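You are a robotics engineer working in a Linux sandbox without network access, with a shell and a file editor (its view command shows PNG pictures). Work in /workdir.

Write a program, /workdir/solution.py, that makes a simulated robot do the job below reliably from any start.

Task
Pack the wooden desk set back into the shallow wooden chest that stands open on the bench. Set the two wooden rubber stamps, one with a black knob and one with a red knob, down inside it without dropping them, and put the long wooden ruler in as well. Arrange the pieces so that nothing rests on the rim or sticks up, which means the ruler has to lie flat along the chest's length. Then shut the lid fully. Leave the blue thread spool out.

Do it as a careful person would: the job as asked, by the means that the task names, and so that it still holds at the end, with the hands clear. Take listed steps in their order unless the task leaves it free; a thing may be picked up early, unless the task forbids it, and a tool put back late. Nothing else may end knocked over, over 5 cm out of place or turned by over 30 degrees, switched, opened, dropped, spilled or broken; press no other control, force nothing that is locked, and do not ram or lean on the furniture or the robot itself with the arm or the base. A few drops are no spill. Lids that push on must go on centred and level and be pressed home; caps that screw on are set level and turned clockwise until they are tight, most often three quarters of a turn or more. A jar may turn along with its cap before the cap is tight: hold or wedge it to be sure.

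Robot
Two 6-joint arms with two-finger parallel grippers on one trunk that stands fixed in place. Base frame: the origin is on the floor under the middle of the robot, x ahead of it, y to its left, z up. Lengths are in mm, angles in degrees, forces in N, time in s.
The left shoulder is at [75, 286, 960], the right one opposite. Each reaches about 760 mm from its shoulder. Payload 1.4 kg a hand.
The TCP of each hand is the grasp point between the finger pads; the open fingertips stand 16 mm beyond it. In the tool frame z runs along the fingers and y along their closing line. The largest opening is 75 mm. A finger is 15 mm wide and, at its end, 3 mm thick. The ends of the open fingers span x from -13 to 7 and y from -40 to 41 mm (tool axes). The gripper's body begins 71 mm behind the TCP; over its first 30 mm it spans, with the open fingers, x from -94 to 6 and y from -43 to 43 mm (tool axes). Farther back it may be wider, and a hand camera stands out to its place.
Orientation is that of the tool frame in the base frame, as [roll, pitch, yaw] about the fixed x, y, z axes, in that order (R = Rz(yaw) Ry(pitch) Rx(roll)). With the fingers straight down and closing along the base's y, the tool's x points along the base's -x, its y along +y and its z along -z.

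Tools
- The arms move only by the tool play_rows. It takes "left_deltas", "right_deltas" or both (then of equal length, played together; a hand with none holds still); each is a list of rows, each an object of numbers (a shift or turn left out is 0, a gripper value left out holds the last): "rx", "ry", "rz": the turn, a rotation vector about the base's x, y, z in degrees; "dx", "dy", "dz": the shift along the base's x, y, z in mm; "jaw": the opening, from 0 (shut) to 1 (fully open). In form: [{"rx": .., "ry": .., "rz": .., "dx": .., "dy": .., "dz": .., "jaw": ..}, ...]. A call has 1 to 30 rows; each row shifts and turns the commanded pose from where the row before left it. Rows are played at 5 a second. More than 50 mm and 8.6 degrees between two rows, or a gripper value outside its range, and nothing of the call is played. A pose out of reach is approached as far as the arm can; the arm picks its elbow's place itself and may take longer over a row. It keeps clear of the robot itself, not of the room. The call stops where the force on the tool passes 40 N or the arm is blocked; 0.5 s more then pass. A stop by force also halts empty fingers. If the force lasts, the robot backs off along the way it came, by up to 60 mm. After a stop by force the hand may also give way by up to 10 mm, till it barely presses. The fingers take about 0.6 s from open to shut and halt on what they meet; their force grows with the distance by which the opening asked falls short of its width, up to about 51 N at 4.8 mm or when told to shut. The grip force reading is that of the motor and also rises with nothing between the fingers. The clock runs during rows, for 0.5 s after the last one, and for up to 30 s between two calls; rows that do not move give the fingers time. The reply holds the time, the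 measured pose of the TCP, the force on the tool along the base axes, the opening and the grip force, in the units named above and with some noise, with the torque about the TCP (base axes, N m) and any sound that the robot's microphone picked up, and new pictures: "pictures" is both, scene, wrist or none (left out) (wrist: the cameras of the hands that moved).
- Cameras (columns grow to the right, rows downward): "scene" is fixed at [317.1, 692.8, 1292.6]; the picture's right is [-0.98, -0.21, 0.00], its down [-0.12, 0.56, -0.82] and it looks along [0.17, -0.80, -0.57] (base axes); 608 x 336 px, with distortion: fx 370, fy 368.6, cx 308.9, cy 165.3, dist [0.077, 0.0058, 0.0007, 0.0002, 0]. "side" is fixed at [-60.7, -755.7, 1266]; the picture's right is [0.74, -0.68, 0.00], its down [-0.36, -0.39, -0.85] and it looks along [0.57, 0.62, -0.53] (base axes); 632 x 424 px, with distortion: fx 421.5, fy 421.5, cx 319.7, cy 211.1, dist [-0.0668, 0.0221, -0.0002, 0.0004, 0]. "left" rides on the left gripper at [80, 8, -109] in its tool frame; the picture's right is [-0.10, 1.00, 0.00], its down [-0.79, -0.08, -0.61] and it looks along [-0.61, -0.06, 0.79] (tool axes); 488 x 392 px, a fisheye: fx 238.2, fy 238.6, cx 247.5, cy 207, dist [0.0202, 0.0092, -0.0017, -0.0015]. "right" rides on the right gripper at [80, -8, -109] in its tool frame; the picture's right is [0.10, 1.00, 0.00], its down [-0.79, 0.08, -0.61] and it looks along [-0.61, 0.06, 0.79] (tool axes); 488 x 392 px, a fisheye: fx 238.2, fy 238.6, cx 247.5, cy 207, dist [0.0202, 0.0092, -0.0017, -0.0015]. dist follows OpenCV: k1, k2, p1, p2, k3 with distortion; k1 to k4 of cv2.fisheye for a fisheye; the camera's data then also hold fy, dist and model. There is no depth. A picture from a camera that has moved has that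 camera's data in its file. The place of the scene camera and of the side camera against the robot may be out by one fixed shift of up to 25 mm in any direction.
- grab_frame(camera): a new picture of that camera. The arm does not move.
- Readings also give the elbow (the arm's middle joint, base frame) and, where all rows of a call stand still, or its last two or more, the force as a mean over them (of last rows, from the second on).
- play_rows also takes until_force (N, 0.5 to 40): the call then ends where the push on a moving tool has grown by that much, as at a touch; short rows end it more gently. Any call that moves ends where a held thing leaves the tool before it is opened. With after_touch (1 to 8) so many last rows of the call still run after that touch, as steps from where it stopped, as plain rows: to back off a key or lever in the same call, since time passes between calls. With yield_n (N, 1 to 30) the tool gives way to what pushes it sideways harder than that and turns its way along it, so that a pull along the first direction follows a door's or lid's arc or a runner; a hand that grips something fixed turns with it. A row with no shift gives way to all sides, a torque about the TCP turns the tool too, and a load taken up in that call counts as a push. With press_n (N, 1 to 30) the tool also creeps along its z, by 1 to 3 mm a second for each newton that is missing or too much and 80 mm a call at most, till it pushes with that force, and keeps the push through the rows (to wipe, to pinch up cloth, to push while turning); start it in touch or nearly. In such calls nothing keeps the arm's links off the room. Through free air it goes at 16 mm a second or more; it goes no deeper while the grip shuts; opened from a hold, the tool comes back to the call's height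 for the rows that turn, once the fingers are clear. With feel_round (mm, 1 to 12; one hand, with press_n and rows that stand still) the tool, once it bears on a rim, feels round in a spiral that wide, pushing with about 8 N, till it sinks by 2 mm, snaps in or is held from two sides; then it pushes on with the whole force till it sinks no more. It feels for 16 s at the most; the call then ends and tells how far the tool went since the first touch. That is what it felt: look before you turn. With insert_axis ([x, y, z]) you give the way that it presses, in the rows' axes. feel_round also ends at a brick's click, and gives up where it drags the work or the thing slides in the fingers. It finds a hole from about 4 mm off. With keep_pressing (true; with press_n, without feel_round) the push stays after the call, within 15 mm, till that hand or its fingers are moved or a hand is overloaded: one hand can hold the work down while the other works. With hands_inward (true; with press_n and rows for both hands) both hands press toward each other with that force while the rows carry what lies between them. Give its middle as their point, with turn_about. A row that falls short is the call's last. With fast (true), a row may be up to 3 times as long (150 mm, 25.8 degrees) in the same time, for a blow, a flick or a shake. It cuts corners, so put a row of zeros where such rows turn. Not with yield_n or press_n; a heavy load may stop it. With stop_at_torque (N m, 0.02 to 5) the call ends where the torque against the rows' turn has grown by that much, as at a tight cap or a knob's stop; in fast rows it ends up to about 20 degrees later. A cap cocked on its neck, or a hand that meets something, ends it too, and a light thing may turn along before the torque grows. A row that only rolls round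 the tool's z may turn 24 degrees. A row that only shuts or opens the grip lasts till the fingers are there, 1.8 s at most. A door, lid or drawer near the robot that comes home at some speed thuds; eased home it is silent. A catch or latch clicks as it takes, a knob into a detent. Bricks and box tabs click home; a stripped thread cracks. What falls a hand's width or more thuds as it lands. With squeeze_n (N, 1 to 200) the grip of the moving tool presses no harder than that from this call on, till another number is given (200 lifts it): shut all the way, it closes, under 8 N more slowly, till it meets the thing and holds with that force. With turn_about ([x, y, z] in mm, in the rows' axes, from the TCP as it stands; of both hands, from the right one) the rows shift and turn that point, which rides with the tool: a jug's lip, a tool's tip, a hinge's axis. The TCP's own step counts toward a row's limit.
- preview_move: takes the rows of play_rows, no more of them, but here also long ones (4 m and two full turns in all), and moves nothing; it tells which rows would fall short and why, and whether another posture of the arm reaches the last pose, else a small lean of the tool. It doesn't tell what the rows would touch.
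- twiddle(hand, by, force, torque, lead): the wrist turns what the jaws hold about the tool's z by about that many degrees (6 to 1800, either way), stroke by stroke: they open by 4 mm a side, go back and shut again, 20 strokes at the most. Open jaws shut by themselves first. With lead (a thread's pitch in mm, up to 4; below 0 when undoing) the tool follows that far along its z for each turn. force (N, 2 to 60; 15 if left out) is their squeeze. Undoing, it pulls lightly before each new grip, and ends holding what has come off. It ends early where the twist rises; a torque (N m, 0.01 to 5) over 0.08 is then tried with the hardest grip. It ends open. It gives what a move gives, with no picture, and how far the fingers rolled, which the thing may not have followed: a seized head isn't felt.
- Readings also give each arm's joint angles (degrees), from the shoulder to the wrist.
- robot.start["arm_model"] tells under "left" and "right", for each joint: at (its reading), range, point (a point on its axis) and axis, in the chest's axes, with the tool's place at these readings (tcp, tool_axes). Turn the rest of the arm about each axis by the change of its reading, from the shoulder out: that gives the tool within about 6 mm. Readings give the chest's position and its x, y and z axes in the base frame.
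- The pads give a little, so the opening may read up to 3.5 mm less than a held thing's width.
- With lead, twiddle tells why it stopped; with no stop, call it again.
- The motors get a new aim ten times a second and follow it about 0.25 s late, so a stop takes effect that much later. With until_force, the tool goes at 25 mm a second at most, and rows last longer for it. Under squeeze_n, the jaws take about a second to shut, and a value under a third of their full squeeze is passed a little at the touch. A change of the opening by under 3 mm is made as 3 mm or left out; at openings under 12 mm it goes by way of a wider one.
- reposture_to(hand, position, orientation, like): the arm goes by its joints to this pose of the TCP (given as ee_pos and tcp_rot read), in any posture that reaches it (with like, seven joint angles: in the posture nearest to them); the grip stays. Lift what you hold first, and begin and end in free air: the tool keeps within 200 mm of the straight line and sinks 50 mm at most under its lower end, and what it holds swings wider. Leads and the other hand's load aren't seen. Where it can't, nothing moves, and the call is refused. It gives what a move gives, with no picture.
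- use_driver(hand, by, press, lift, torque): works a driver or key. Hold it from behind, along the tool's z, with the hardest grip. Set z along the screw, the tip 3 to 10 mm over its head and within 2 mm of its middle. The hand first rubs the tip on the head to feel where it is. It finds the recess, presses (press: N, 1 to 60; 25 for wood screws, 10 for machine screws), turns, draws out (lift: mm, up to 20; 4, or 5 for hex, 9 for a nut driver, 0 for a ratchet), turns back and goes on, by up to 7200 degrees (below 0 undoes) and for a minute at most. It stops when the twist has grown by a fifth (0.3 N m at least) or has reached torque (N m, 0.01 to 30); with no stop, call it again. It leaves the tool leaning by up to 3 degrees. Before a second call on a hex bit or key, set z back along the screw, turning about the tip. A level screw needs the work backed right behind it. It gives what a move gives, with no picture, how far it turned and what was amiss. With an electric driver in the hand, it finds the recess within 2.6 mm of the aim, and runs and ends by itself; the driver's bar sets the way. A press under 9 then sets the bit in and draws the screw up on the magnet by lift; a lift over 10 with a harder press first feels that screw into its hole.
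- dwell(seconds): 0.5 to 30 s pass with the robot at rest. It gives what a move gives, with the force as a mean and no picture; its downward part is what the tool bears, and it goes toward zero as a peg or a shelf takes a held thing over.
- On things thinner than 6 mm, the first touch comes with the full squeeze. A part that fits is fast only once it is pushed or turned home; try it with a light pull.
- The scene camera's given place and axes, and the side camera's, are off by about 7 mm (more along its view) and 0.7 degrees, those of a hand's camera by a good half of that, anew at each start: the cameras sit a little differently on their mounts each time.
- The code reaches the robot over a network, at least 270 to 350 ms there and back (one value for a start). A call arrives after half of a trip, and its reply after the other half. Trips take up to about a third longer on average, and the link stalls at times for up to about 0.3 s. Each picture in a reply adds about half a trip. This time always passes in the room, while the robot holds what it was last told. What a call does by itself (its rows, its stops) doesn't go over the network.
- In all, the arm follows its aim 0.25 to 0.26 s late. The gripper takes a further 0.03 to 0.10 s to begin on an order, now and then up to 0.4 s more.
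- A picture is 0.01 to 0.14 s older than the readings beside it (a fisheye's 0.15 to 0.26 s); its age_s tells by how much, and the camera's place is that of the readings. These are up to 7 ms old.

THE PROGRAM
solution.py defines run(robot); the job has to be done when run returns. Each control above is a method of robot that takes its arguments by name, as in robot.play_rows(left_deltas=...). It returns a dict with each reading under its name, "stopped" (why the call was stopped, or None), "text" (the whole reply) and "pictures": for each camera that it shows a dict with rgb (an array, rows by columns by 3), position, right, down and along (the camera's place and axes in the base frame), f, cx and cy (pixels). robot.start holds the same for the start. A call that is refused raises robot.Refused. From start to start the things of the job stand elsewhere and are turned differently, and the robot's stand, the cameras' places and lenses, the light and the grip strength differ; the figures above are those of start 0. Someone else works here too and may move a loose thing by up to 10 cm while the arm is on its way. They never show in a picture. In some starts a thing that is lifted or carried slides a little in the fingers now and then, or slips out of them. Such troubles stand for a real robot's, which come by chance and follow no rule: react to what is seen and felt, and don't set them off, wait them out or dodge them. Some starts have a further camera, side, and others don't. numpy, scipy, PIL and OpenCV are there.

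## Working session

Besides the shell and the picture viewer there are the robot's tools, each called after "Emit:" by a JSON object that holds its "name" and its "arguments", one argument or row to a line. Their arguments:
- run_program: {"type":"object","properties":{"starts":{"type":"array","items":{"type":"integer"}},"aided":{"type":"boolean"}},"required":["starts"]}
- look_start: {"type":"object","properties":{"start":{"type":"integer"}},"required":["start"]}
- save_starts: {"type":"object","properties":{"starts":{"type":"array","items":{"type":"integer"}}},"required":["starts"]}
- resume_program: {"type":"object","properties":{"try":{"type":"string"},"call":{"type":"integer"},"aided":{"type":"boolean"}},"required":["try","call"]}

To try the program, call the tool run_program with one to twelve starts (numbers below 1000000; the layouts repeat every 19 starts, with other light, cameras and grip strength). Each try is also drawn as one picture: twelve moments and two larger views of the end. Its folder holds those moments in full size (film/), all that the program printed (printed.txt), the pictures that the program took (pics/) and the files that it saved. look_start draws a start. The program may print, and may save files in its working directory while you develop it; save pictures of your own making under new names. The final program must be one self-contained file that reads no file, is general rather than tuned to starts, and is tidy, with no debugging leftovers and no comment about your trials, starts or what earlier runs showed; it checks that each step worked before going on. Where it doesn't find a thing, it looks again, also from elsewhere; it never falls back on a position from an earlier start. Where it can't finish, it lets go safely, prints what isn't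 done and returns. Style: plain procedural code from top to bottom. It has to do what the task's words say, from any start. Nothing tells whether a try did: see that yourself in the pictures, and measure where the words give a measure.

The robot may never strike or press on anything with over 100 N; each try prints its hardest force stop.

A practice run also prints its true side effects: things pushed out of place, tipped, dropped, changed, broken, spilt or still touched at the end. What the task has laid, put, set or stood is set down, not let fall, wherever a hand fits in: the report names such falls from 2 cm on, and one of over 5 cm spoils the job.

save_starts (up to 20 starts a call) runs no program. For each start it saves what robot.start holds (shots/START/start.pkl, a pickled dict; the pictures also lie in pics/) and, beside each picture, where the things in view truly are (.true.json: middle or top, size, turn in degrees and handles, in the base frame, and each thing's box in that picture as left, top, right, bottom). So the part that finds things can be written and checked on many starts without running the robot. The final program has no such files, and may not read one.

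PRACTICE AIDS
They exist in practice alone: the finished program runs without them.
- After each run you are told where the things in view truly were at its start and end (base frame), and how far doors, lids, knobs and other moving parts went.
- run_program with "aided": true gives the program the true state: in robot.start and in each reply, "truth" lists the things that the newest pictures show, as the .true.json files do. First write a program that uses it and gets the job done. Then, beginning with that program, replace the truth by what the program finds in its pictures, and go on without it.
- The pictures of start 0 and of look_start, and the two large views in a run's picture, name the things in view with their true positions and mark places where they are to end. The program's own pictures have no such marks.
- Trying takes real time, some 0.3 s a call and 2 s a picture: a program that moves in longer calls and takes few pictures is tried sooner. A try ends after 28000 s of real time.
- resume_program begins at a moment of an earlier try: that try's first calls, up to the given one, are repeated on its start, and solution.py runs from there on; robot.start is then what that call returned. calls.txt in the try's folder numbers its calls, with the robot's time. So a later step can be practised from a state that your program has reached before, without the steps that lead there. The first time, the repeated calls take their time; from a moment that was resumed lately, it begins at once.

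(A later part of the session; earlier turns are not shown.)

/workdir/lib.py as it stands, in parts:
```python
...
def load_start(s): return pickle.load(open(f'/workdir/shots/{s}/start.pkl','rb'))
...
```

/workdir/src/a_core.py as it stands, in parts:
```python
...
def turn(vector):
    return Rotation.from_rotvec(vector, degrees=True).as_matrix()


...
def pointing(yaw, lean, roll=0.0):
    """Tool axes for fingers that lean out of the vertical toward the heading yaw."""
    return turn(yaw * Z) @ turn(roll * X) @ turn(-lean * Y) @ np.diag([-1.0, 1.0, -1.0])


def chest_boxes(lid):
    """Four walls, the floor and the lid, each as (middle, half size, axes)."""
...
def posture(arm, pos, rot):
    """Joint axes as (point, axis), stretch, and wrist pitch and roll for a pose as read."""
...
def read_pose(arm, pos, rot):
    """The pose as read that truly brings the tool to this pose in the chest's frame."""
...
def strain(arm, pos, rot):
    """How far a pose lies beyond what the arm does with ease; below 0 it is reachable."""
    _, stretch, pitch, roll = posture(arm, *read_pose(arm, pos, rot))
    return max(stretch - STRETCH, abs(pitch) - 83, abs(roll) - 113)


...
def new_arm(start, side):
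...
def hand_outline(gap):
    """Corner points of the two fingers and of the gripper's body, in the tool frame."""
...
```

```bash
cd /workdir && cat src/b_find.py && cat lib.py && cat base.py && cat show.sh && cat mont.py
```

```text
def colour_logs(arm, view, blur):
    """Logarithms of red, green and blue, freed of the camera's colour cast."""
    colour = cv2.GaussianBlur(view["colour"], (0, 0), blur) / hand_grey(arm, view)
    return np.log(colour + 4).astype(np.float32).transpose(2, 0, 1)


def on_level(camera, rays, height):
    return camera[0] + rays * ((height - camera[0][2]) / np.minimum(rays[..., 2:], -0.05))


def find_chest(arm, view):
    """Starts the arm's model from the chest's purple lining; True if the edges then match."""
    red, green, blue = colour_logs(arm, view, 2)
    purple = ((red - green > 0.12) & (blue - green > -0.03) & (view["free"] > 0)).astype(np.uint8)
    count, labels, stats, _ = cv2.connectedComponentsWithStats(
        cv2.morphologyEx(purple, cv2.MORPH_OPEN, np.ones((5, 5))))
    if count < 2 or stats[1:, 4].max() < 1500:
        return False
    rows, columns = 3 * np.array(np.nonzero(view["free"][::3, ::3]))
    seen = labels[rows, columns] == 1 + stats[1:, 4].argmax()
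    pixels = np.c_[columns, rows]

    guess = {**arm, "errors": np.r_[np.zeros(9), arm["errors"][9:]], "doubt": arm["doubt"].copy()}
    guess["doubt"][:9], guess["doubt"][:, :9] = 0, 0
    guess["doubt"][:9, :9] = np.diag(ERROR_SPREAD[:9] ** 2)
    camera = camera_pose(guess, guess["errors"])
    guess["errors"][6:9] = -camera[0] - 600 * pixel_rays(view, camera, pixels[seen].mean(0))
    for _ in range(8):
        camera = camera_pose(guess, guess["errors"])
        rays = pixel_rays(view, camera, pixels)
        expected = first_hit(camera[0], rays, chest_boxes(LID_OPEN))[1] == 4
        if expected.sum() < 20:
            return False
        got, want = (on_level(camera, rays[part], FLOOR) for part in (seen, expected))
        spreads = [np.cov(patch[:, :2].T) for patch in (got, want)]
        angles = [np.degrees(np.arctan2(2 * s[0, 1], s[1, 1] - s[0, 0])) / 2 for s in spreads]
        scale = (np.linalg.det(spreads[1]) / np.linalg.det(spreads[0])) ** 0.25
        place = want.mean(0) + turn((angles[0] - angles[1]) * Z) @ (camera[0] - got.mean(0)) * scale
        guess["errors"][0] += angles[0] - angles[1]
        guess["errors"][6:9] += place - camera_pose(guess, guess["errors"])[0]

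    tries = [calibrated(guess, view, LID_OPEN, widths)
             for widths in ((8, 5, 3, 2, 1.5, 1), (5, 3, 3, 2, 1.5, 1), (3, 3, 2, 2, 1.5, 1))]
    rough = max(tries, key=lambda result: result[2])[0]
    better, view["camera"], quality = calibrated({**rough, "doubt": guess["doubt"]}, view, LID_OPEN, (2, 1.5, 1))
    arm["quality"] = quality
    if quality > 0.55:
        arm.update(better, quality=quality)
    return quality > 0.55


def find_fingertips(arm, view):
    """Corrects the camera's mount by where the two grey fingertips show; True if both do."""
    red, green, _ = colour_logs(arm, view, 0.7)
    grey = np.clip(0.2 - (red - green), 0, 0.2)
    window = np.dstack(np.meshgrid(np.arange(-96, 96), np.arange(-75, 117))) / 3
    tips, misses = [], []
    for finger in hand_outline(arm["gap"])[:2]:
        corners = project(view, mounted(arm, arm["errors"]), finger)
        pixel = corners[:4].mean(0)
        shape = np.zeros((96, 96), np.float32)
        for piece in (corners[:8], corners[4:12]):
            cv2.fillConvexPoly(shape, cv2.convexHull(np.rint((piece - pixel) * 3 + [48, 27]).astype(np.int32)), 1)
        match = cv2.matchTemplate(sample(grey, pixel + window), shape, cv2.TM_CCOEFF_NORMED)
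        _, likeness, _, best = cv2.minMaxLoc(match)
        if likeness < 0.8:
            return False
        tips.append(finger[:4].mean(0))
        misses += [(best[0] - 48) / 3, (best[1] - 48) / 3]
    now = project(view, mounted(arm, arm["errors"]), np.array(tips))
    slopes = np.array([(project(view, mounted(arm, arm["errors"] + 0.01 * e), np.array(tips)) - now).ravel() / 0.01
                       for e in np.eye(15)]).T
    gain = arm["doubt"] @ slopes.T @ np.linalg.inv(slopes @ arm["doubt"] @ slopes.T + 0.8 * np.eye(4))
    arm["errors"] = arm["errors"] + gain @ misses
    arm["doubt"] = arm["doubt"] - gain @ slopes @ arm["doubt"]
    return True
import glob,pickle,sys,time
for f in sorted(glob.glob('/workdir/src/[a-z]_*.py')): exec(compile(open(f).read(),f,'exec'))
from mont import mont
np.set_printoptions(linewidth=200,suppress=True,precision=1)
def bgr(pic,sc=1):
    i=np.ascontiguousarray(pic['rgb'][...,::-1])
    return cv2.resize(i,None,fx=sc,fy=sc,interpolation=cv2.INTER_CUBIC) if sc!=1 else i.copy()
def dots(i,uv,sc=1,col=(0,255,0),r=14):
    for u in np.reshape(uv,(-1,2)):
        if np.abs(u).max()<3000: cv2.circle(i,tuple((((u+.5)*sc-.5)*16).astype(int)),r,col,-1,cv2.LINE_AA,4)
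    return i
def load_start(s): return pickle.load(open(f'/workdir/shots/{s}/start.pkl','rb'))
def chest_of(s):
    import json
    for f in glob.glob(f'/workdir/shots/{s}/pics/*.true.json'):
        d=json.load(open(f)); d=d if isinstance(d,list) else d.get('things',d.get('truth'))
        for t in d:
            if t['name']=='silverware chest': return np.array([*t['top'][:2],455.])
import pickle
import numpy as np
import cv2
from scipy.spatial.transform import Rotation as Rot

def rv(v): return Rot.from_rotvec(np.radians(v)).as_matrix()
def rvec(R): return np.degrees(Rot.from_matrix(R).as_rotvec())
DOWN=np.diag([-1.,1,-1])
def ori(yaw=0,lean=0,side=0):
    "lean: tip toward the body side (outward at yaw 0); side: tip toward tool +y"
    return rv([0,0,yaw])@rv([0,-lean,0])@rv([side,0,0])@DOWN
def pose(r,h):
    return np.array(r[h+'_ee_pos'],float),Rot.from_euler('xyz',r[h+'_tcp_rot'],degrees=True).as_matrix()
LOG=[]
class Dev:
    def __init__(s,robot):
        s.robot=robot; s.last=robot.start; LOG.append(('start',{},robot.start))
        s.cmd={h:pose(robot.start,h) for h in('left','right')}
    def call(s,name,**k):
        r=getattr(s.robot,name)(**k); LOG.append((name,dict(k,cmd=dict(s.cmd)),r))
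        if 'left_ee_pos' in r or 'right_ee_pos' in r: s.last={**s.last,**r}
        return r
    def move(s,h,p=None,R=None,jaw=None,step=25,turn=6,still=0,**k):
        p0,R0=s.cmd[h]
        p=p0 if p is None else np.array(p,float); R=R0 if R is None else R
        w=rvec(R@R0.T); d=p-p0
        n=max(1,int(np.ceil(max(np.linalg.norm(d)/step,np.linalg.norm(w)/turn))))
        row=dict(zip(('dx','dy','dz','rx','ry','rz'),map(float,np.r_[d,w]/n)))
        if jaw is not None: row['jaw']=jaw
        rows=[row]*n+[{'dx':0.}]*still
        s.cmd[h]=(p,R)
        while rows:
            kk=dict(k)
            if len(rows)>30: kk.pop('pictures',None)
            r=s.call('play_rows',**{h+'_deltas':rows[:30]},**kk); rows=rows[30:]
            if r['stopped']: print('STOP',r['stopped']); s.cmd[h]=pose(r,h); break
        pm,Rm=pose(r,h)
        print(h,'t',r['t'],'cmd',p.round(1),'err',(pm-p).round(1),rvec(Rm@R.T).round(1),'F',r[h+'_ft_force'],'T',r[h+'_wrist_torque'],'gap',r[h+'_finger_gap'],r[h+'_grasp_force'],'q',r[h+'_joint angles'])
        return r
    def save(s):
        pickle.dump(LOG,open('log.pkl','wb'))
def tr(r):
    for t in r.get('truth',[]):
        if t['name'] in('rubber stamp','ruler'): print('     ',t['name'],t['centre'],t['yaw'],t['tilt'],t['foot_top_z'])
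        if 'now' in t: print('      lid',t['now'])
#!/bin/bash
cat runs/$1*/printed.txt | grep -v -E "${2:-^      lid|rubber}" | sed -e 's/ q \[.*//' | cut -c1-220
import sys, cv2, numpy as np
def mont(files,out,cols=3,scale=1.0,labels=None):
    ims=[cv2.imread(f) if isinstance(f,str) else f for f in files]
    ims=[cv2.resize(i,None,fx=scale,fy=scale,interpolation=cv2.INTER_CUBIC if scale>1 else cv2.INTER_AREA) for i in ims]
    h=max(i.shape[0] for i in ims); w=max(i.shape[1] for i in ims)
    rows=(len(ims)+cols-1)//cols
    M=np.zeros((rows*h,cols*w,3),np.uint8)
    for k,i in enumerate(ims):
        r,c=divmod(k,cols); M[r*h:r*h+i.shape[0],c*w:c*w+i.shape[1]]=i
        lab=labels[k] if labels else (files[k].split('/')[-1] if isinstance(files[k],str) else str(k))
        cv2.putText(M,lab,(c*w+4,r*h+14),cv2.FONT_HERSHEY_SIMPLEX,0.45,(0,255,255),1)
    cv2.imwrite(out,M)
if __name__=='__main__':
    mont(sys.argv[4:],sys.argv[1],int(sys.argv[2]),float(sys.argv[3]))
```

View /workdir/start0/pics/000_scene.png

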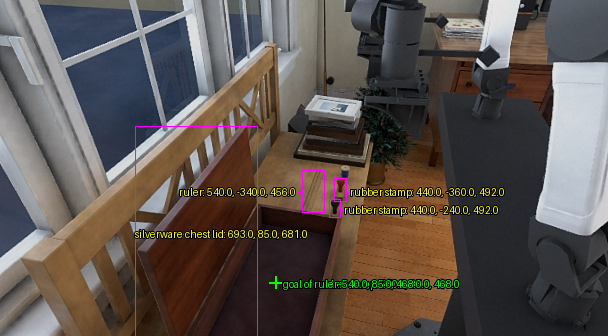

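View /workdir/start0/pics/000_side.png

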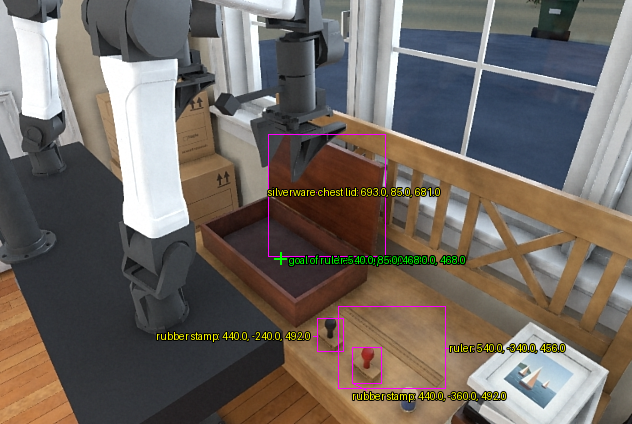

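```bash
cd /workdir && cat kin.py && cat search2.py && cat t7.py && cat solution.py | head -80 && ls runs runs/007_start1 && cat shots/0/pics/*right*.true.json
```

```text
import numpy as np
from base import *
def ik(h,p,R):
    "returns joint angles (6) and the stretch (shoulder to joint 4, max 516.3)"
    s=1 if h=='right' else -1
    B=np.array([60,-300*s,960.])
    W=p+R@np.array([-43.9,0,-166.5])-B
    psi=np.arctan2(W[1],W[0]); e=np.array([np.cos(psi),np.sin(psi),0]); n=np.array([-e[1],e[0],0])
    z=R[:,2]; el=np.arctan2(z[2],z@e)
    d=np.array([np.cos(el),np.sin(el)])
    J=np.array([W@e-20,W[2]])-74*d; D=np.linalg.norm(J)
    a,b=264.0,252.3
    c=np.clip((a*a+b*b-D*D)/(2*a*b),-1,1); inner=np.degrees(np.arccos(c))
    up=np.degrees(np.arctan2(J[1],J[0])+np.arccos(np.clip((a*a+D*D-b*b)/(2*a*D),-1,1)))
    fore=up-(180-inner)
    q2=90-up; q3=193.7-inner; q4=fore-np.degrees(el)-13.7
    q5=90-s*np.degrees(np.arcsin(z@n))
    ax5=-(e*-np.sin(el)+np.array([0,0,1])*np.cos(el))
    q6=np.degrees(np.arctan2(np.cross(ax5,R[:,0])@z,ax5@R[:,0]))*s
    return np.array([s*np.degrees(psi),q2,q3,q4,q5,q6]),D
if __name__=='__main__':
    import pickle
    L=pickle.load(open('runs/002_start0/log.pkl','rb'))
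    for n,k,r in L[:22:3]:
        for h in('right','left'):
            q,D=ik(h,*pose(r,h)); print(h,(q-np.delete(r[h+'_joint angles'],2)).round(1),D.round())
from kin import *
import itertools
exec(open('search.py').read().split('H=handpts')[0].split('import itertools')[1])
H=handpts(44)
for cx,cy in ((540,185),(540,85),(490,85),(440,85)):
  print(cx,cy)
  for off in (50,70,90,110,130):
    row=[]
    for lean in (0,10,20,30):
      b=None
      for dev in (0,-8):
        for side in range(0,31,5):
          R=rv([0,0,dev])@rv([0,-side,0])@ori(90,lean)
          u=rv([0,0,dev])@[0,1,0]
          y=cy-222+10+(156-off)*u[1]+17*abs(u[0])
          for x in range(cx-95,cx+20,3):
            tip=np.array([x,y,468+6+20*np.sin(np.radians(side))]); p=tip-16*R[:,2]
            if x-(156-off)*u[0]-17<cx-112: continue
            q,D=ik('right',p,R)
            if abs(q[5])>114: continue
            if b is not None and D+side*0.3>=b[0]: break
            if clear(p+H@R.T,cx,cy)>=8:
                b=(D+side*0.3,int(D),dev,side,x-cx); break
      row.append(b and b[1:])
    print('  ',off,row)
from lib import *
for s in (1,2,5,7,9,12):
  L=pickle.load(open(f'runs/007_start{s}/log.pkl','rb'))
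  for side in('right','left'):
    st=L[0][2]; arm=new_arm(st,side); v=new_view(arm,st['pictures'][side]); a=find_fingertips(arm,v); d0=arm['doubt'].copy(); b=find_chest(arm,v)
    arm['doubt']=arm['doubt']*0.9+d0*0.1
    print(s,side,a,b,arm['errors'])
    for n,k,r in L[1:]:
        if side not in r['pictures']: continue
        take_readings(arm,r); v=new_view(arm,r['pictures'][side]); p0,R0=tool_pose(arm); t=time.time()
        new,cam,q=calibrated(arm,v,92,(5,3,2,1.5,1)); arm=new; p1,R1=tool_pose(arm); c=camera_pose(arm,arm['errors'])
        print('    ',p1.round(),'q %.2f'%q,'innov',p1-p0,turn_vector(R1@R0.T),'view',cam[0]-c[0],turn_vector(cam[1]@c[1].T))
    print('  ',arm['errors'],round(time.time()-t,2))
import pickle
import numpy as np
import cv2
from scipy.spatial.transform import Rotation as Rot

def rv(v): return Rot.from_rotvec(np.radians(v)).as_matrix()
def rvec(R): return np.degrees(Rot.from_matrix(R).as_rotvec())
DOWN=np.diag([-1.,1,-1])
def ori(yaw=0,lean=0,side=0):
    "lean: tip toward the body side (outward at yaw 0); side: tip toward tool +y"
    return rv([0,0,yaw])@rv([0,-lean,0])@rv([side,0,0])@DOWN
def pose(r,h):
    return np.array(r[h+'_ee_pos'],float),Rot.from_euler('xyz',r[h+'_tcp_rot'],degrees=True).as_matrix()
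LOG=[]
class Dev:
    def __init__(s,robot):
        s.robot=robot; s.last=robot.start; LOG.append(('start',{},robot.start))
        s.cmd={h:pose(robot.start,h) for h in('left','right')}
    def call(s,name,**k):
        r=getattr(s.robot,name)(**k); LOG.append((name,dict(k,cmd=dict(s.cmd)),r))
        if 'left_ee_pos' in r or 'right_ee_pos' in r: s.last={**s.last,**r}
        return r
    def move(s,h,p=None,R=None,jaw=None,step=25,turn=6,still=0,**k):
        p0,R0=s.cmd[h]
        p=p0 if p is None else np.array(p,float); R=R0 if R is None else R
        w=rvec(R@R0.T); d=p-p0
        n=max(1,int(np.ceil(max(np.linalg.norm(d)/step,np.linalg.norm(w)/turn))))
        row=dict(zip(('dx','dy','dz','rx','ry','rz'),map(float,np.r_[d,w]/n)))
        if jaw is not None: row['jaw']=jaw
        rows=[row]*n+[{'dx':0.}]*still
        s.cmd[h]=(p,R)
        while rows:
            kk=dict(k)
            if len(rows)>30: kk.pop('pictures',None)
            r=s.call('play_rows',**{h+'_deltas':rows[:30]},**kk); rows=rows[30:]
            if r['stopped']: print('STOP',r['stopped']); s.cmd[h]=pose(r,h); break
        pm,Rm=pose(r,h)
        print(h,'t',r['t'],'cmd',p.round(1),'err',(pm-p).round(1),rvec(Rm@R.T).round(1),'F',r[h+'_ft_force'],'T',r[h+'_wrist_torque'],'gap',r[h+'_finger_gap'],r[h+'_grasp_force'],'q',r[h+'_joint angles'])
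        return r
    def save(s):
        pickle.dump(LOG,open('log.pkl','wb'))
def tr(r):
    for t in r.get('truth',[]):
        if t['name'] in('rubber stamp','ruler'): print('     ',t['name'],t['centre'],t['yaw'],t['tilt'],t['foot_top_z'])
        if 'now' in t: print('      lid',t['now'])
def ik(h,p,R):
    "returns joint angles (6) and the stretch (shoulder to joint 4, max 516.3)"
    s=1 if h=='right' else -1
    B=np.array([60,-300*s,960.])
    W=p+R@np.array([-43.9,0,-166.5])-B
    psi=np.arctan2(W[1],W[0]); e=np.array([np.cos(psi),np.sin(psi),0]); n=np.array([-e[1],e[0],0])
    z=R[:,2]; el=np.arctan2(z[2],z@e)
    d=np.array([np.cos(el),np.sin(el)])
    J=np.array([W@e-20,W[2]])-74*d; D=np.linalg.norm(J)
    a,b=264.0,252.3
    c=np.clip((a*a+b*b-D*D)/(2*a*b),-1,1); inner=np.degrees(np.arccos(c))
    up=np.degrees(np.arctan2(J[1],J[0])+np.arccos(np.clip((a*a+D*D-b*b)/(2*a*D),-1,1)))
    fore=up-(180-inner)
    q2=90-up; q3=193.7-inner; q4=fore-np.degrees(el)-13.7
    q5=90-s*np.degrees(np.arcsin(z@n))
    ax5=-(e*-np.sin(el)+np.array([0,0,1])*np.cos(el))
    q6=np.degrees(np.arctan2(np.cross(ax5,R[:,0])@z,ax5@R[:,0]))*s
    return np.array([s*np.degrees(psi),q2,q3,q4,q5,q6]),D
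def run(robot):
    d=Dev(robot)
    try:
        c=[t for t in robot.start['truth'] if 'top' in t][0]['top']; cx,cy=c[:2]
        d.move('left',(250,330,1000),ori(0))
        P=[((cx-100,cy-170,800),20,10,0),((cx-130,cy-300,700),50,10,0),((cx-100,cy-330,620),90,15,0),((cx-60,cy-200,660),90,25,-20),((cx-60,cy-150,640),30,25,0),((cx-110,cy-300,720),0,20,0),((cx-100,cy-400,640),0,25,0),((cx-50,cy-330,560),90,25,0),((cx-80,cy-250,720),90,0,0),((cx-100,cy-170,800),20,10,0),((280,-300,900),0,0,0)]
        for p,y,l,s in P:
            R=ori(y,l,s) if y!=90 else rv([0,s,0])@ori(y,l)
            if ik('right',np.array(p),R)[1]<505: r=d.move('right',p,R,jaw=0.6,pictures='wrist',still=2)
        P=[((cx-100,cy+50,800),0,10,0),((cx-60,cy+50,660),-20,25,0),((cx-40,cy+120,700),-90,10,0),((cx-60,cy+80,800),-90,0,30),((cx-100,cy+50,800),0,10,0)]
        for p,y,l,s in P:
            R=ori(y,l,s)
            if ik('left',np.array(p),R)[1]<505: r=d.move('left',p,R,jaw=0.6,pictures='wrist',still=2)
    finally:
        d.save()
runs:
002_start0
003_start0
004_start0
005_start0
006_start0
007_start1
007_start12
007_start2
007_start5
007_start7
007_start9

runs/007_start1:
calls.txt
film
film.png
log.pkl
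pics
printed.txt
solution.py
{"time_s": 0.0, "things": [{"name": "rubber stamp", "centre": [440.0, -240.0, 492.0], "size": [64.0, 30.0, 75.0], "yaw": -90.0, "tilt": 0, "foot_top_z": [455.0, 530.0], "box": [235, 121, 261, 140]}, {"name": "silverware chest", "top": [540.0, 85.0, 468.0], "size": [420.0, 220.0], "yaw": -90.0}, {"name": "rubber stamp", "centre": [440.0, -360.0, 492.0], "size": [64.0, 30.0, 75.0], "yaw": -90.0, "tilt": 0, "foot_top_z": [455.0, 530.0], "box": [191, 117, 216, 137]}, {"name": "ruler", "centre": [540.0, -340.0, 456.0], "size": [312.0, 34.0, 3.0], "yaw": -90.0, "tilt": 0, "foot_top_z": [455.0, 458.0], "box": [159, 144, 264, 167]}, {"name": "silverware chest lid", "centre": [693.0, 85.0, 681.0], "handles": [[698.0, 85.0, 817.0]], "moves": "turns", "axis": [0.0, 1.0, 0.0], "pivot": [677.0, 85.0, 544.0], "now": 92.0, "shut_open": [0.0, 92.0], "box": [266, 216, 438, 318]}]}
```

```bash
cd /workdir && python3 mont.py v/m.png 2 1.3 start0/pics/000_right.png start0/pics/000_left.png && python3 -c "
import pickle,numpy as np
for s in range(19):
    d=pickle.load(open(f'shots/{s}/start.pkl','rb'))
    print(s,d['left_ee_pos'],d['right_ee_pos'],d['chest position'],list(d['pictures']))
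print(d.keys())
print(d['arm_model']['right'])
"
```

```text
0 [261.6, 72.9, 1002.8] [312.2, -240.7, 978.0] [-0.0, -0.1, 959.9] ['scene', 'right', 'left', 'side']
1 [304.4, 135.2, 978.4] [301.4, -142.0, 978.8] [0.2, 0.1, 960.1] ['scene', 'right', 'left', 'side']
2 [339.0, 199.5, 977.8] [260.3, -82.7, 1016.5] [0.2, -0.1, 960.0] ['scene', 'right', 'left', 'side']
3 [269.4, 50.2, 1002.3] [321.9, -225.6, 977.7] [-0.0, -0.1, 959.9] ['scene', 'right', 'left', 'side']
4 [263.0, 70.8, 978.5] [317.0, -231.2, 977.4] [-0.1, 0.0, 960.1] ['scene', 'right', 'left', 'side']
5 [272.7, 10.1, 978.7] [329.6, -342.5, 978.1] [-0.0, -0.1, 959.9] ['scene', 'right', 'left', 'side']
6 [271.8, 5.5, 979.4] [268.6, -344.7, 977.1] [0.0, -0.1, 960.0] ['scene', 'right', 'left', 'side']
7 [259.9, 74.3, 977.7] [343.2, -196.9, 977.7] [-0.0, -0.1, 960.1] ['scene', 'right', 'left', 'side']
8 [265.9, 65.8, 978.3] [276.9, -186.2, 1018.1] [0.1, -0.1, 960.0] ['scene', 'right', 'left', 'side']
9 [265.7, 59.8, 978.4] [296.3, -153.0, 1002.0] [0.0, 0.1, 960.0] ['scene', 'right', 'left', 'side']
10 [341.2, 197.4, 977.8] [302.1, -138.4, 977.8] [-0.1, -0.2, 960.1] ['scene', 'right', 'left', 'side']
11 [340.5, 198.3, 978.6] [303.3, -141.0, 979.1] [-0.1, 0.2, 960.1] ['scene', 'right', 'left', 'side']
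12 [266.1, 63.7, 977.9] [301.4, -254.0, 977.7] [0.1, 0.0, 959.9] ['scene', 'right', 'left', 'side']
13 [264.5, 71.6, 978.1] [317.0, -234.2, 977.4] [0.2, -0.0, 960.0] ['scene', 'right', 'left', 'side']
14 [300.4, 139.1, 978.1] [254.1, -98.6, 1027.2] [0.2, -0.1, 959.9] ['scene', 'right', 'left', 'side']
15 [263.6, 68.1, 977.9] [320.1, -230.9, 978.2] [0.1, 0.0, 959.9] ['scene', 'right', 'left', 'side']
16 [271.1, 36.8, 978.4] [302.1, -253.1, 978.0] [-0.1, -0.1, 959.8] ['scene', 'right', 'left', 'side']
17 [295.3, 155.5, 977.9] [309.2, -123.2, 978.0] [0.1, -0.0, 960.0] ['scene', 'right', 'left', 'side']
18 [268.7, 52.9, 978.4] [291.1, -163.0, 1022.6] [-0.1, 0.2, 960.1] ['scene', 'right', 'left', 'side']
dict_keys(['stopped', 'text', 't', 'left_ee_pos', 'left_tcp_rot', 'left_ft_force', 'left_wrist_torque', 'left_finger_gap', 'left_grasp_force', 'left_joint angles', 'left_elbow', 'right_ee_pos', 'right_tcp_rot', 'right_ft_force', 'right_wrist_torque', 'right_finger_gap', 'right_grasp_force', 'right_joint angles', 'right_elbow', 'chest position', 'chest axes', 'pictures', 'arm_model'])
{'at': [26.24, 8.1, 0.0, 86.16, 85.37, 89.58, 26.28], 'range': [[-148.0, 173.0], [-88.0, 118.0], [0.0, 0.0], [2.0, 175.0], [-88.0, 88.0], [2.0, 178.0], [-118.0, 118.0]], 'point': [[60.0, -300.0, -40.9], [77.9, -291.1, 0.0], [77.9, -291.1, 0.0], [111.3, -274.7, 261.4], [334.4, -164.7, 303.0], [370.3, -147.0, 229.3], [335.0, -164.2, 193.7]], 'axis': [[0.0, 0.0, 1.0], [-0.4422, 0.8969, 0.0], [0.0, 0.0, 0.0], [-0.4422, 0.8969, 0.0], [-0.4422, 0.8969, 0.0], [-0.8969, -0.4422, -0.0064], [0.0025, 0.0093, -1.0]], 'slides': [False, False, False, False, False, False, False], 'tcp': [291.3, -162.9, 62.6], 'tool_axes': [[-1.0, 0.0006, -0.0025], [0.0006, 1.0, 0.0093], [0.0025, 0.0093, -1.0]]}
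```

View /workdir/v/m.png

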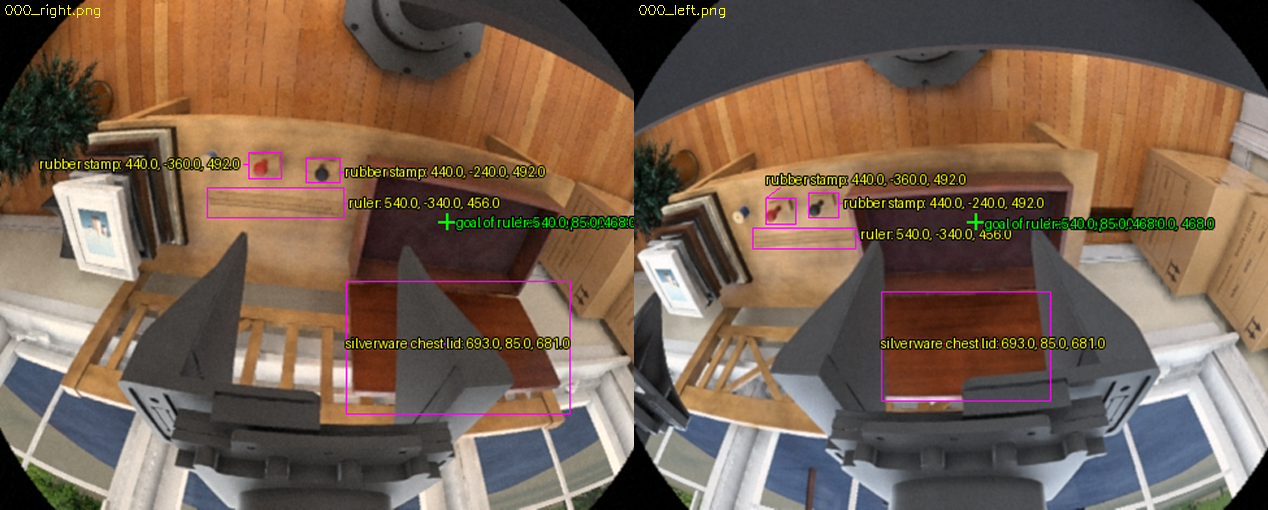

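```bash
cd /workdir && cat search.py | head -40 && cat > t8.py <<'EOF'
from lib import *
def hand_points(gap):
    wrist = list(itertools.product((-90, 2), (-42, 42), (-130, -240)))
    camera = list(itertools.product((20, 106), (-26, 26), (-100, -138)))
    shares = np.linspace(0, 1, 9)[:, None, None, None]
    lines = [shares * part[:, None] + (1 - shares) * part
             for part in map(np.array, (*hand_outline(gap), wrist, camera))]
    points = np.concatenate([line.reshape(-1, 3) for line in lines])
    return points[np.unique(np.rint(points / 5), axis=0, return_index=True)[1]]
def clearance(points, boxes):
    return min(np.linalg.norm(np.maximum(np.abs((points - middle) @ axes) - half, 0), axis=1).min()
               for middle, half, axes in boxes)
H=hand_points(50); print(H.shape)
st=load_start(0)
def arm_for(side,cx,cy):
    a=new_arm(st,side); a['errors'][6:9]=[-cx,-cy,-455]; return a
LAY=((540,185),(540,85),(490,85),(440,85),(440,35),(440,-15))
if __name__=='__main__':
  for cx,cy in LAY:
    print(cx,cy)
    for side in ('right','left'):
        a=arm_for(side,cx,cy)
        for x in (55,-60):
          out=[]
          for y in (-160,-110,-60,0,60,110,160):
            p=np.array([x,y,FLOOR+59]); d=p-a['errors'][6:9]-a['base']; rad=np.degrees(np.arctan2(d[1],d[0]))
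            best=None
            for lean in (20,25,30,35):
                R=pointing(rad,lean); s=strain(a,p,R); c=clearance(p+H@R.T,chest_boxes(92))
                sc=min(-s,c)
                if best is None or sc>best[0]: best=(sc,lean,s,c)
            out.append('%d:%d/%d/%d'%(y,*best[1:]))
          print('  ',side,x,out)
EOF
python3 t8.py
```

```text
from kin import *
import itertools
def handpts(g):
    P=[]
    for t in np.linspace(0,1,9):
        z=16-t*82
        for x in np.linspace(-13-t*55,7,3):
            for s in(-1,1): P.append((x,s*(g/2+3+t*22),z))
    for x in np.linspace(-94,6,5):
        for y in np.linspace(-45,45,4):
            for z in (-71,-86,-101): P.append((x,y,z))
    for dx,dy,dz in itertools.product((-16,0,16),repeat=3): P.append((88+dx,-8+dy,-118+dz))
    return np.array(P,float)
def clear(P,cx,cy):
    Q=P-[cx,cy,455]; d=1e9
    for c,h in (((-127.5,0,44),(7.5,235,44)),((127.5,0,44),(7.5,235,44)),((0,-227.5,44),(135,7.5,44)),((0,227.5,44),(135,7.5,44)),((153,0,226),(15,235,137))):
        e=np.abs(Q-c)-h; d=min(d,(np.linalg.norm(np.maximum(e,0),axis=1)+np.minimum(e.max(1),0)).min())
    return d
H=handpts(46)
for cx,cy in ((540,185),(540,85),(490,85),(440,85)):
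  for base in (90,-90):
   for off in (50,80,110):
    best=[]
    for dev in (0,-10,-20):
      b=None
      for lean in range(-20,35,5):
        for side in range(0,35,5):
          R=rv([0,0,dev])@rv([0,-side,0])@ori(base,lean)
          u=rv([0,0,dev])@[0,1,0]
          y=cy-220+12+(156-off)*u[1]+17*abs(u[0])
          for x in range(cx-95,cx+20,5):
            tip=np.array([x,y,468+4+20*np.sin(np.radians(side))]); p=tip-16*R[:,2]
            if x-(156-off)*u[0]-17<cx-112: continue
            q,D=ik('right',p,R)
            if abs(q[5])>114: continue
            if b is not None and D+side*0.7>=b[0]: break
            if clear(p+H@R.T,cx,cy)>=10:
                b=(D+side*0.7,int(D),lean,side,x-cx,int(q[5])); break
      best.append(b and b[1:])
    print(cx,cy,base,off,best)
(1438, 3)
540 185
   right 55 ['-160:35/43/6', '-110:35/68/11', '-60:35/96/31', '0:35/132/30', '60:35/172/30', '110:35/207/30', '160:35/243/30']
   right -60 ['-160:30/-28/19', '-110:35/-14/15', '-60:35/16/10', '0:35/57/6', '60:35/100/6', '110:35/138/6', '160:35/178/6']
   left 55 ['-160:35/20/26', '-110:35/1/32', '-60:35/-14/30', '0:35/-28/28', '60:35/-37/29', '110:35/-39/30', '160:30/-23/23']
   left -60 ['-160:25/-39/23', '-110:20/-45/30', '-60:20/-65/32', '0:20/-75/36', '60:20/-73/41', '110:20/-72/42', '160:20/-72/24']
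540 85
   right 55 ['-160:35/1/6', '-110:35/20/25', '-60:35/43/33', '0:35/73/31', '60:35/108/31', '110:35/139/30', '160:35/172/29']
   right -60 ['-160:20/-45/22', '-110:25/-39/25', '-60:30/-28/21', '0:35/-8/15', '60:35/30/8', '110:35/64/6', '160:35/100/6']
   left 55 ['-160:35/68/27', '-110:35/43/33', '-60:35/20/34', '0:35/-2/31', '60:35/-19/29', '110:35/-30/28', '160:30/-22/20']
   left -60 ['-160:35/-14/15', '-110:30/-28/21', '-60:25/-39/25', '0:20/-49/30', '60:20/-71/33', '110:20/-75/37', '160:20/-73/22']
490 85
   right 55 ['-160:30/-25/18', '-110:35/-19/20', '-60:35/4/32', '0:35/36/31', '60:35/73/30', '110:35/105/30', '160:35/139/29']
   right -60 ['-160:20/-75/22', '-110:20/-59/26', '-60:20/-30/25', '0:30/-26/19', '60:35/0/6', '110:35/35/6', '160:35/73/6']
   left 55 ['-160:35/31/27', '-110:35/4/32', '-60:35/-19/33', '0:35/-43/32', '60:35/-62/30', '110:30/-60/32', '160:25/-51/21']
   left -60 ['-160:30/-32/19', '-110:20/-31/25', '-60:20/-59/26', '0:20/-74/29', '60:20/-67/32', '110:20/-64/36', '160:20/-61/22']
440 85
   right 55 ['-160:30/-65/18', '-110:30/-43/24', '-60:35/-32/31', '0:35/1/31', '60:35/39/30', '110:35/73/30', '160:35/109/30']
   right -60 ['-160:20/-65/22', '-110:20/-72/25', '-60:20/-63/23', '0:20/-23/22', '60:30/-13/18', '110:35/9/6', '160:35/48/6']
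   left 55 ['-160:35/-4/28', '-110:35/-32/31', '-60:35/-57/32', '0:35/-57/34', '60:35/-52/30', '110:30/-58/31', '160:25/-66/21']
   left -60 ['-160:20/-30/22', '-110:20/-64/23', '-60:20/-72/25', '0:20/-64/27', '60:20/-57/31', '110:20/-53/35', '160:20/-50/22']
440 35
   right 55 ['-160:25/-69/19', '-110:30/-65/25', '-60:35/-57/32', '0:35/-26/31', '60:35/7/30', '110:35/39/30', '160:35/73/29']
   right -60 ['-160:20/-59/22', '-110:20/-65/27', '-60:20/-72/25', '0:20/-57/23', '60:25/-33/20', '110:30/-13/18', '160:35/9/6']
   left 55 ['-160:35/26/28', '-110:35/-4/31', '-60:35/-32/31', '0:35/-62/33', '60:35/-56/33', '110:35/-52/30', '160:25/-68/20']
   left -60 ['-160:30/-28/18', '-110:20/-30/22', '-60:20/-64/23', '0:20/-71/25', '60:20/-63/28', '110:20/-57/31', '160:20/-53/21']
440 -15
   right 55 ['-160:25/-69/20', '-110:35/-53/31', '-60:35/-58/34', '0:35/-52/32', '60:35/-21/31', '110:35/7/30', '160:35/39/29']
   right -60 ['-160:20/-55/21', '-110:20/-59/29', '-60:20/-65/27', '0:20/-74/24', '60:20/-50/23', '110:25/-33/20', '160:30/-13/18']
   left 55 ['-160:35/59/29', '-110:35/26/30', '-60:35/-4/31', '0:35/-37/31', '60:35/-62/33', '110:35/-56/29', '160:25/-72/20']
   left -60 ['-160:35/-5/6', '-110:30/-28/18', '-60:20/-30/22', '0:20/-70/24', '60:20/-69/26', '110:20/-63/28', '160:20/-57/21']
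```

```bash
cd /workdir && cat > t9.py <<'EOF'
from t8 import *
def edge(lid): return HINGE+turn(lid*Y)@(LID_MIDDLE-[LID_HALF[0],0,0])
for cx,cy in LAY:
    print(cx,cy)
    for side,yaw in(('left',-90),('right',90)):
        a=arm_for(side,cx,cy)
        for y in ((0,100,180) if side=='left' else (-180,-100,0)):
            out=[]
            for lid in (92,75,60,45,30,15,0):
                ok=[]
                for lean in range(0,91,5):
                    R=turn(-lean*Y)@pointing(yaw,0); p=edge(lid)+y*Y
                    rp,rr=read_pose(a,p,R); ax=posture(a,rp,rr)[0]
                    el,j4=ax[2][0],ax[3][0]
                    pts=np.array([el+(j4-el)*t for t in np.linspace(0,1,10)])
                    tab=np.hypot(np.maximum(pts[:,0]-140,0),np.maximum(np.abs(pts[:,2]-880)-20,0)).min()
                    if strain(a,p,R)<0 and tab>60: ok.append(lean)
                out.append('%d:%s'%(lid,(ok[0],ok[-1]) if ok else None))
            print('  ',side,y,' '.join(out))
EOF
python3 t9.py
```

```text
(1438, 3)
540 185
   left 0 92:(40, 90) 75:(20, 85) 60:(0, 75) 45:(0, 70) 30:(0, 60) 15:(0, 55) 0:(0, 55)
   left 100 92:(35, 90) 75:(15, 80) 60:(0, 70) 45:(0, 60) 30:(0, 55) 15:(0, 45) 0:(0, 45)
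   left 180 92:(30, 90) 75:(15, 80) 60:(0, 70) 45:(0, 60) 30:(0, 50) 15:(0, 45) 0:(0, 40)
   right -180 92:None 75:(45, 90) 60:(30, 90) 45:(15, 85) 30:(0, 85) 15:(0, 75) 0:(0, 90)
   right -100 92:None 75:(75, 80) 60:(50, 90) 45:(35, 90) 30:(25, 80) 15:(20, 60) 0:(30, 40)
   right 0 92:None 75:None 60:None 45:None 30:None 15:None 0:None
540 85
   left 0 92:(50, 90) 75:(30, 90) 60:(10, 85) 45:(0, 75) 30:(0, 75) 15:(0, 70) 0:(0, 70)
   left 100 92:(40, 90) 75:(20, 85) 60:(0, 75) 45:(0, 70) 30:(0, 60) 15:(0, 55) 0:(0, 55)
   left 180 92:(35, 90) 75:(15, 80) 60:(0, 70) 45:(0, 65) 30:(0, 55) 15:(0, 45) 0:(0, 45)
   right -180 92:(50, 90) 75:(30, 90) 60:(10, 85) 45:(0, 75) 30:(0, 70) 15:(0, 70) 0:(0, 70)
   right -100 92:(70, 90) 75:(40, 90) 60:(25, 90) 45:(10, 85) 30:(0, 80) 15:(0, 80) 0:(0, 65)
   right 0 92:None 75:(75, 80) 60:(50, 90) 45:(35, 90) 30:(25, 80) 15:(20, 60) 0:(30, 40)
490 85
   left 0 92:(35, 90) 75:(15, 85) 60:(0, 80) 45:(0, 75) 30:(0, 70) 15:(0, 60) 0:(0, 55)
   left 100 92:(25, 90) 75:(5, 80) 60:(0, 70) 45:(0, 65) 30:(0, 55) 15:(0, 50) 0:(0, 50)
   left 180 92:(20, 85) 75:(0, 75) 60:(0, 65) 45:(0, 55) 30:(0, 50) 15:(0, 40) 0:(0, 40)
   right -180 92:(35, 90) 75:(15, 85) 60:(0, 80) 45:(0, 75) 30:(0, 70) 15:(0, 60) 0:(0, 55)
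   right -100 92:(50, 90) 75:(30, 90) 60:(10, 85) 45:(0, 80) 30:(0, 70) 15:(0, 55) 0:(0, 45)
   right 0 92:None 75:(55, 90) 60:(35, 90) 45:(20, 90) 30:(10, 65) 15:(10, 45) 0:(15, 30)
440 85
   left 0 92:(25, 90) 75:(5, 80) 60:(0, 75) 45:(0, 70) 30:(0, 45) 15:(0, 35) 0:(0, 30)
   left 100 92:(15, 85) 75:(0, 75) 60:(0, 70) 45:(0, 60) 30:(0, 40) 15:(0, 35) 0:(0, 45)
   left 180 92:(10, 80) 75:(0, 70) 60:(0, 60) 45:(0, 50) 30:(0, 35) 15:(0, 30) 0:(0, 30)
   right -180 92:(25, 90) 75:(5, 80) 60:(0, 75) 45:(0, 70) 30:(0, 45) 15:(0, 35) 0:(0, 30)
   right -100 92:(35, 90) 75:(15, 90) 60:(0, 85) 45:(0, 70) 30:(0, 45) 15:(0, 35) 0:(0, 25)
   right 0 92:(65, 90) 75:(40, 90) 60:(25, 90) 45:(10, 70) 30:(0, 45) 15:(0, 30) 0:(0, 15)
440 35
   left 0 92:(30, 90) 75:(15, 85) 60:(0, 80) 45:(0, 70) 30:(0, 45) 15:(0, 35) 0:(0, 30)
   left 100 92:(20, 85) 75:(0, 80) 60:(0, 70) 45:(0, 65) 30:(0, 45) 15:(0, 35) 0:(0, 35)
   left 180 92:(10, 80) 75:(0, 75) 60:(0, 65) 45:(0, 55) 30:(0, 40) 15:(0, 35) 0:(0, 40)
   right -180 92:(15, 85) 75:(0, 80) 60:(0, 70) 45:(0, 65) 30:(0, 45) 15:(0, 35) 0:(0, 35)
   right -100 92:(25, 90) 75:(10, 85) 60:(0, 80) 45:(0, 70) 30:(0, 45) 15:(0, 35) 0:(0, 30)
   right 0 92:(45, 90) 75:(30, 90) 60:(10, 90) 45:(0, 70) 30:(0, 45) 15:(0, 30) 0:(0, 90)
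440 -15
   left 0 92:(40, 90) 75:(25, 90) 60:(5, 85) 45:(0, 70) 30:(0, 45) 15:(0, 30) 0:(0, 25)
   left 100 92:(25, 90) 75:(5, 80) 60:(0, 75) 45:(0, 70) 30:(0, 45) 15:(0, 35) 0:(0, 30)
   left 180 92:(15, 85) 75:(0, 75) 60:(0, 70) 45:(0, 60) 30:(0, 45) 15:(0, 35) 0:(0, 40)
   right -180 92:(15, 85) 75:(0, 75) 60:(0, 65) 45:(0, 60) 30:(0, 40) 15:(0, 35) 0:(0, 50)
   right -100 92:(20, 90) 75:(0, 80) 60:(0, 75) 45:(0, 65) 30:(0, 45) 15:(0, 35) 0:(0, 35)
   right 0 92:(35, 90) 75:(15, 90) 60:(0, 85) 45:(0, 70) 30:(0, 45) 15:(0, 35) 0:(0, 25)
```

```bash
cd /workdir && cat > t9.py <<'EOF'
from t8 import *
def edge(lid): return HINGE+turn(lid*Y)@(LID_MIDDLE-[LID_HALF[0],0,0])
for cx,cy in LAY:
    print(cx,cy)
    for side,yaw in(('left',-90),('right',90)):
        a=arm_for(side,cx,cy)
        for y in (-180,-90,0,90,180):
          row=[]
          for beta in (-20,0,20,35):
            out=[]
            for lid in (92,20,0):
                ok=[]
                for lean in range(0,91,5):
                    R=turn(-lean*Y)@pointing(yaw,beta); p=edge(lid)+y*Y
                    rp,rr=read_pose(a,p,R); ax=posture(a,rp,rr)[0]
                    el,j4=ax[2][0],ax[3][0]
                    pts=np.array([el+(j4-el)*t for t in np.linspace(0,1,10)])
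                    tab=np.hypot(np.maximum(pts[:,0]-140,0),np.maximum(np.abs(pts[:,2]-880)-20,0)).min()
                    if strain(a,p,R)<0 and tab>60: ok.append(lean)
                    elif ok: break
                out.append((ok[0] if lid==92 else ok[-1]) if ok else None)
            row.append('b%d:%s'%(beta,out) if None not in out else '-')
          if set(row)!={'-'}: print('  ',side,y,*row)
EOF
python3 t9.py
```

```text
(1438, 3)
540 185
   left -180 - b0:[75, 80, 65] b20:[50, 70, 65] b35:[45, 55, 55]
   left -90 b-20:[80, 85, 85] b0:[50, 70, 70] b20:[40, 55, 50] b35:[35, 45, 40]
   left 0 b-20:[50, 75, 75] b0:[40, 55, 55] b20:[35, 45, 40] b35:[30, 45, 40]
   left 90 b-20:[40, 60, 60] b0:[35, 50, 45] b20:[30, 45, 40] b35:[35, 50, 45]
   left 180 b-20:[35, 50, 45] b0:[30, 45, 40] b20:[35, 50, 50] -
   right -180 - - b20:[55, 70, 70] b35:[45, 60, 55]
   right -90 - - - b35:[75, 75, 65]
540 85
   left -180 - - - b35:[75, 75, 65]
   left -90 - - b20:[55, 70, 70] b35:[45, 60, 55]
   left 0 - b0:[50, 70, 70] b20:[40, 55, 55] b35:[35, 50, 45]
   left 90 b-20:[55, 75, 75] b0:[40, 60, 55] b20:[35, 50, 45] b35:[30, 45, 40]
   left 180 b-20:[40, 60, 60] b0:[35, 50, 45] b20:[30, 45, 40] b35:[35, 50, 45]
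   right -180 b-20:[80, 85, 85] b0:[50, 70, 70] b20:[40, 55, 50] b35:[35, 45, 40]
   right -90 - b0:[75, 80, 65] b20:[50, 70, 65] b35:[45, 55, 55]
   right 0 - - - b35:[65, 70, 65]
490 85
   left -180 - - b20:[60, 50, 35] b35:[45, 55, 40]
   left -90 - b0:[55, 55, 45] b20:[40, 55, 45] b35:[30, 55, 50]
   left 0 b-20:[55, 80, 60] b0:[35, 65, 55] b20:[25, 50, 50] b35:[25, 40, 35]
   left 90 b-20:[40, 75, 75] b0:[25, 55, 55] b20:[20, 40, 35] b35:[20, 35, 30]
   left 180 b-20:[25, 60, 60] b0:[20, 45, 40] b20:[20, 40, 35] b35:[20, 45, 40]
   right -180 b-20:[55, 85, 60] b0:[35, 65, 55] b20:[25, 50, 45] b35:[20, 40, 35]
   right -90 - b0:[50, 55, 45] b20:[35, 55, 50] b35:[30, 50, 45]
   right 0 - - b20:[55, 50, 35] b35:[45, 55, 45]
440 85
   left -180 - b0:[70, 35, 10] b20:[40, 30, 20] b35:[30, 30, 25]
   left -90 b-20:[70, 45, 15] b0:[40, 35, 25] b20:[25, 35, 25] b35:[15, 35, 30]
   left 0 b-20:[40, 50, 35] b0:[25, 35, 30] b20:[15, 30, 35] b35:[10, 30, 25]
   left 90 b-20:[25, 55, 50] b0:[15, 35, 40] b20:[10, 30, 30] b35:[5, 30, 25]
   left 180 b-20:[15, 60, 60] b0:[10, 30, 30] b20:[10, 30, 25] b35:[10, 30, 30]
   right -180 b-20:[40, 50, 35] b0:[25, 40, 30] b20:[15, 30, 35] b35:[10, 30, 25]
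   right -90 b-20:[65, 45, 20] b0:[40, 35, 25] b20:[25, 35, 25] b35:[15, 35, 30]
   right 0 - b0:[65, 35, 15] b20:[40, 30, 20] b35:[30, 30, 25]
   right 90 - - - b35:[55, 30, 15]
440 35
   left -180 - - b20:[60, 30, 15] b35:[45, 30, 20]
   left -90 - b0:[55, 35, 20] b20:[35, 30, 25] b35:[25, 35, 25]
   left 0 b-20:[55, 45, 25] b0:[30, 35, 30] b20:[20, 35, 30] b35:[15, 35, 35]
   left 90 b-20:[30, 50, 40] b0:[20, 35, 35] b20:[10, 30, 35] b35:[10, 30, 25]
   left 180 b-20:[20, 55, 60] b0:[10, 35, 40] b20:[10, 30, 25] b35:[10, 30, 25]
   right -180 b-20:[30, 55, 45] b0:[15, 35, 35] b20:[10, 30, 30] b35:[10, 30, 25]
   right -90 b-20:[50, 45, 30] b0:[30, 35, 30] b20:[20, 35, 30] b35:[10, 30, 30]
   right 0 - b0:[45, 35, 25] b20:[30, 35, 25] b35:[20, 35, 30]
   right 90 - - b20:[50, 30, 20] b35:[35, 30, 20]
440 -15
   left -180 - - - b35:[65, 30, 15]
   left -90 - - b20:[45, 30, 20] b35:[35, 30, 20]
   left 0 - b0:[40, 35, 25] b20:[25, 35, 25] b35:[20, 35, 30]
   left 90 b-20:[45, 50, 35] b0:[25, 35, 30] b20:[15, 35, 30] b35:[10, 30, 30]
   left 180 b-20:[25, 55, 45] b0:[15, 35, 40] b20:[10, 30, 30] b35:[10, 30, 25]
   right -180 b-20:[20, 55, 55] b0:[15, 35, 50] b20:[10, 30, 25] b35:[5, 30, 25]
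   right -90 b-20:[35, 50, 35] b0:[20, 40, 35] b20:[15, 30, 35] b35:[10, 30, 25]
   right 0 b-20:[60, 45, 20] b0:[35, 35, 25] b20:[20, 35, 30] b35:[15, 35, 35]
   right 90 - b0:[60, 35, 15] b20:[40, 30, 20] b35:[25, 35, 25]
   right 180 - - b20:[70, 30, 10] b35:[50, 30, 15]
```

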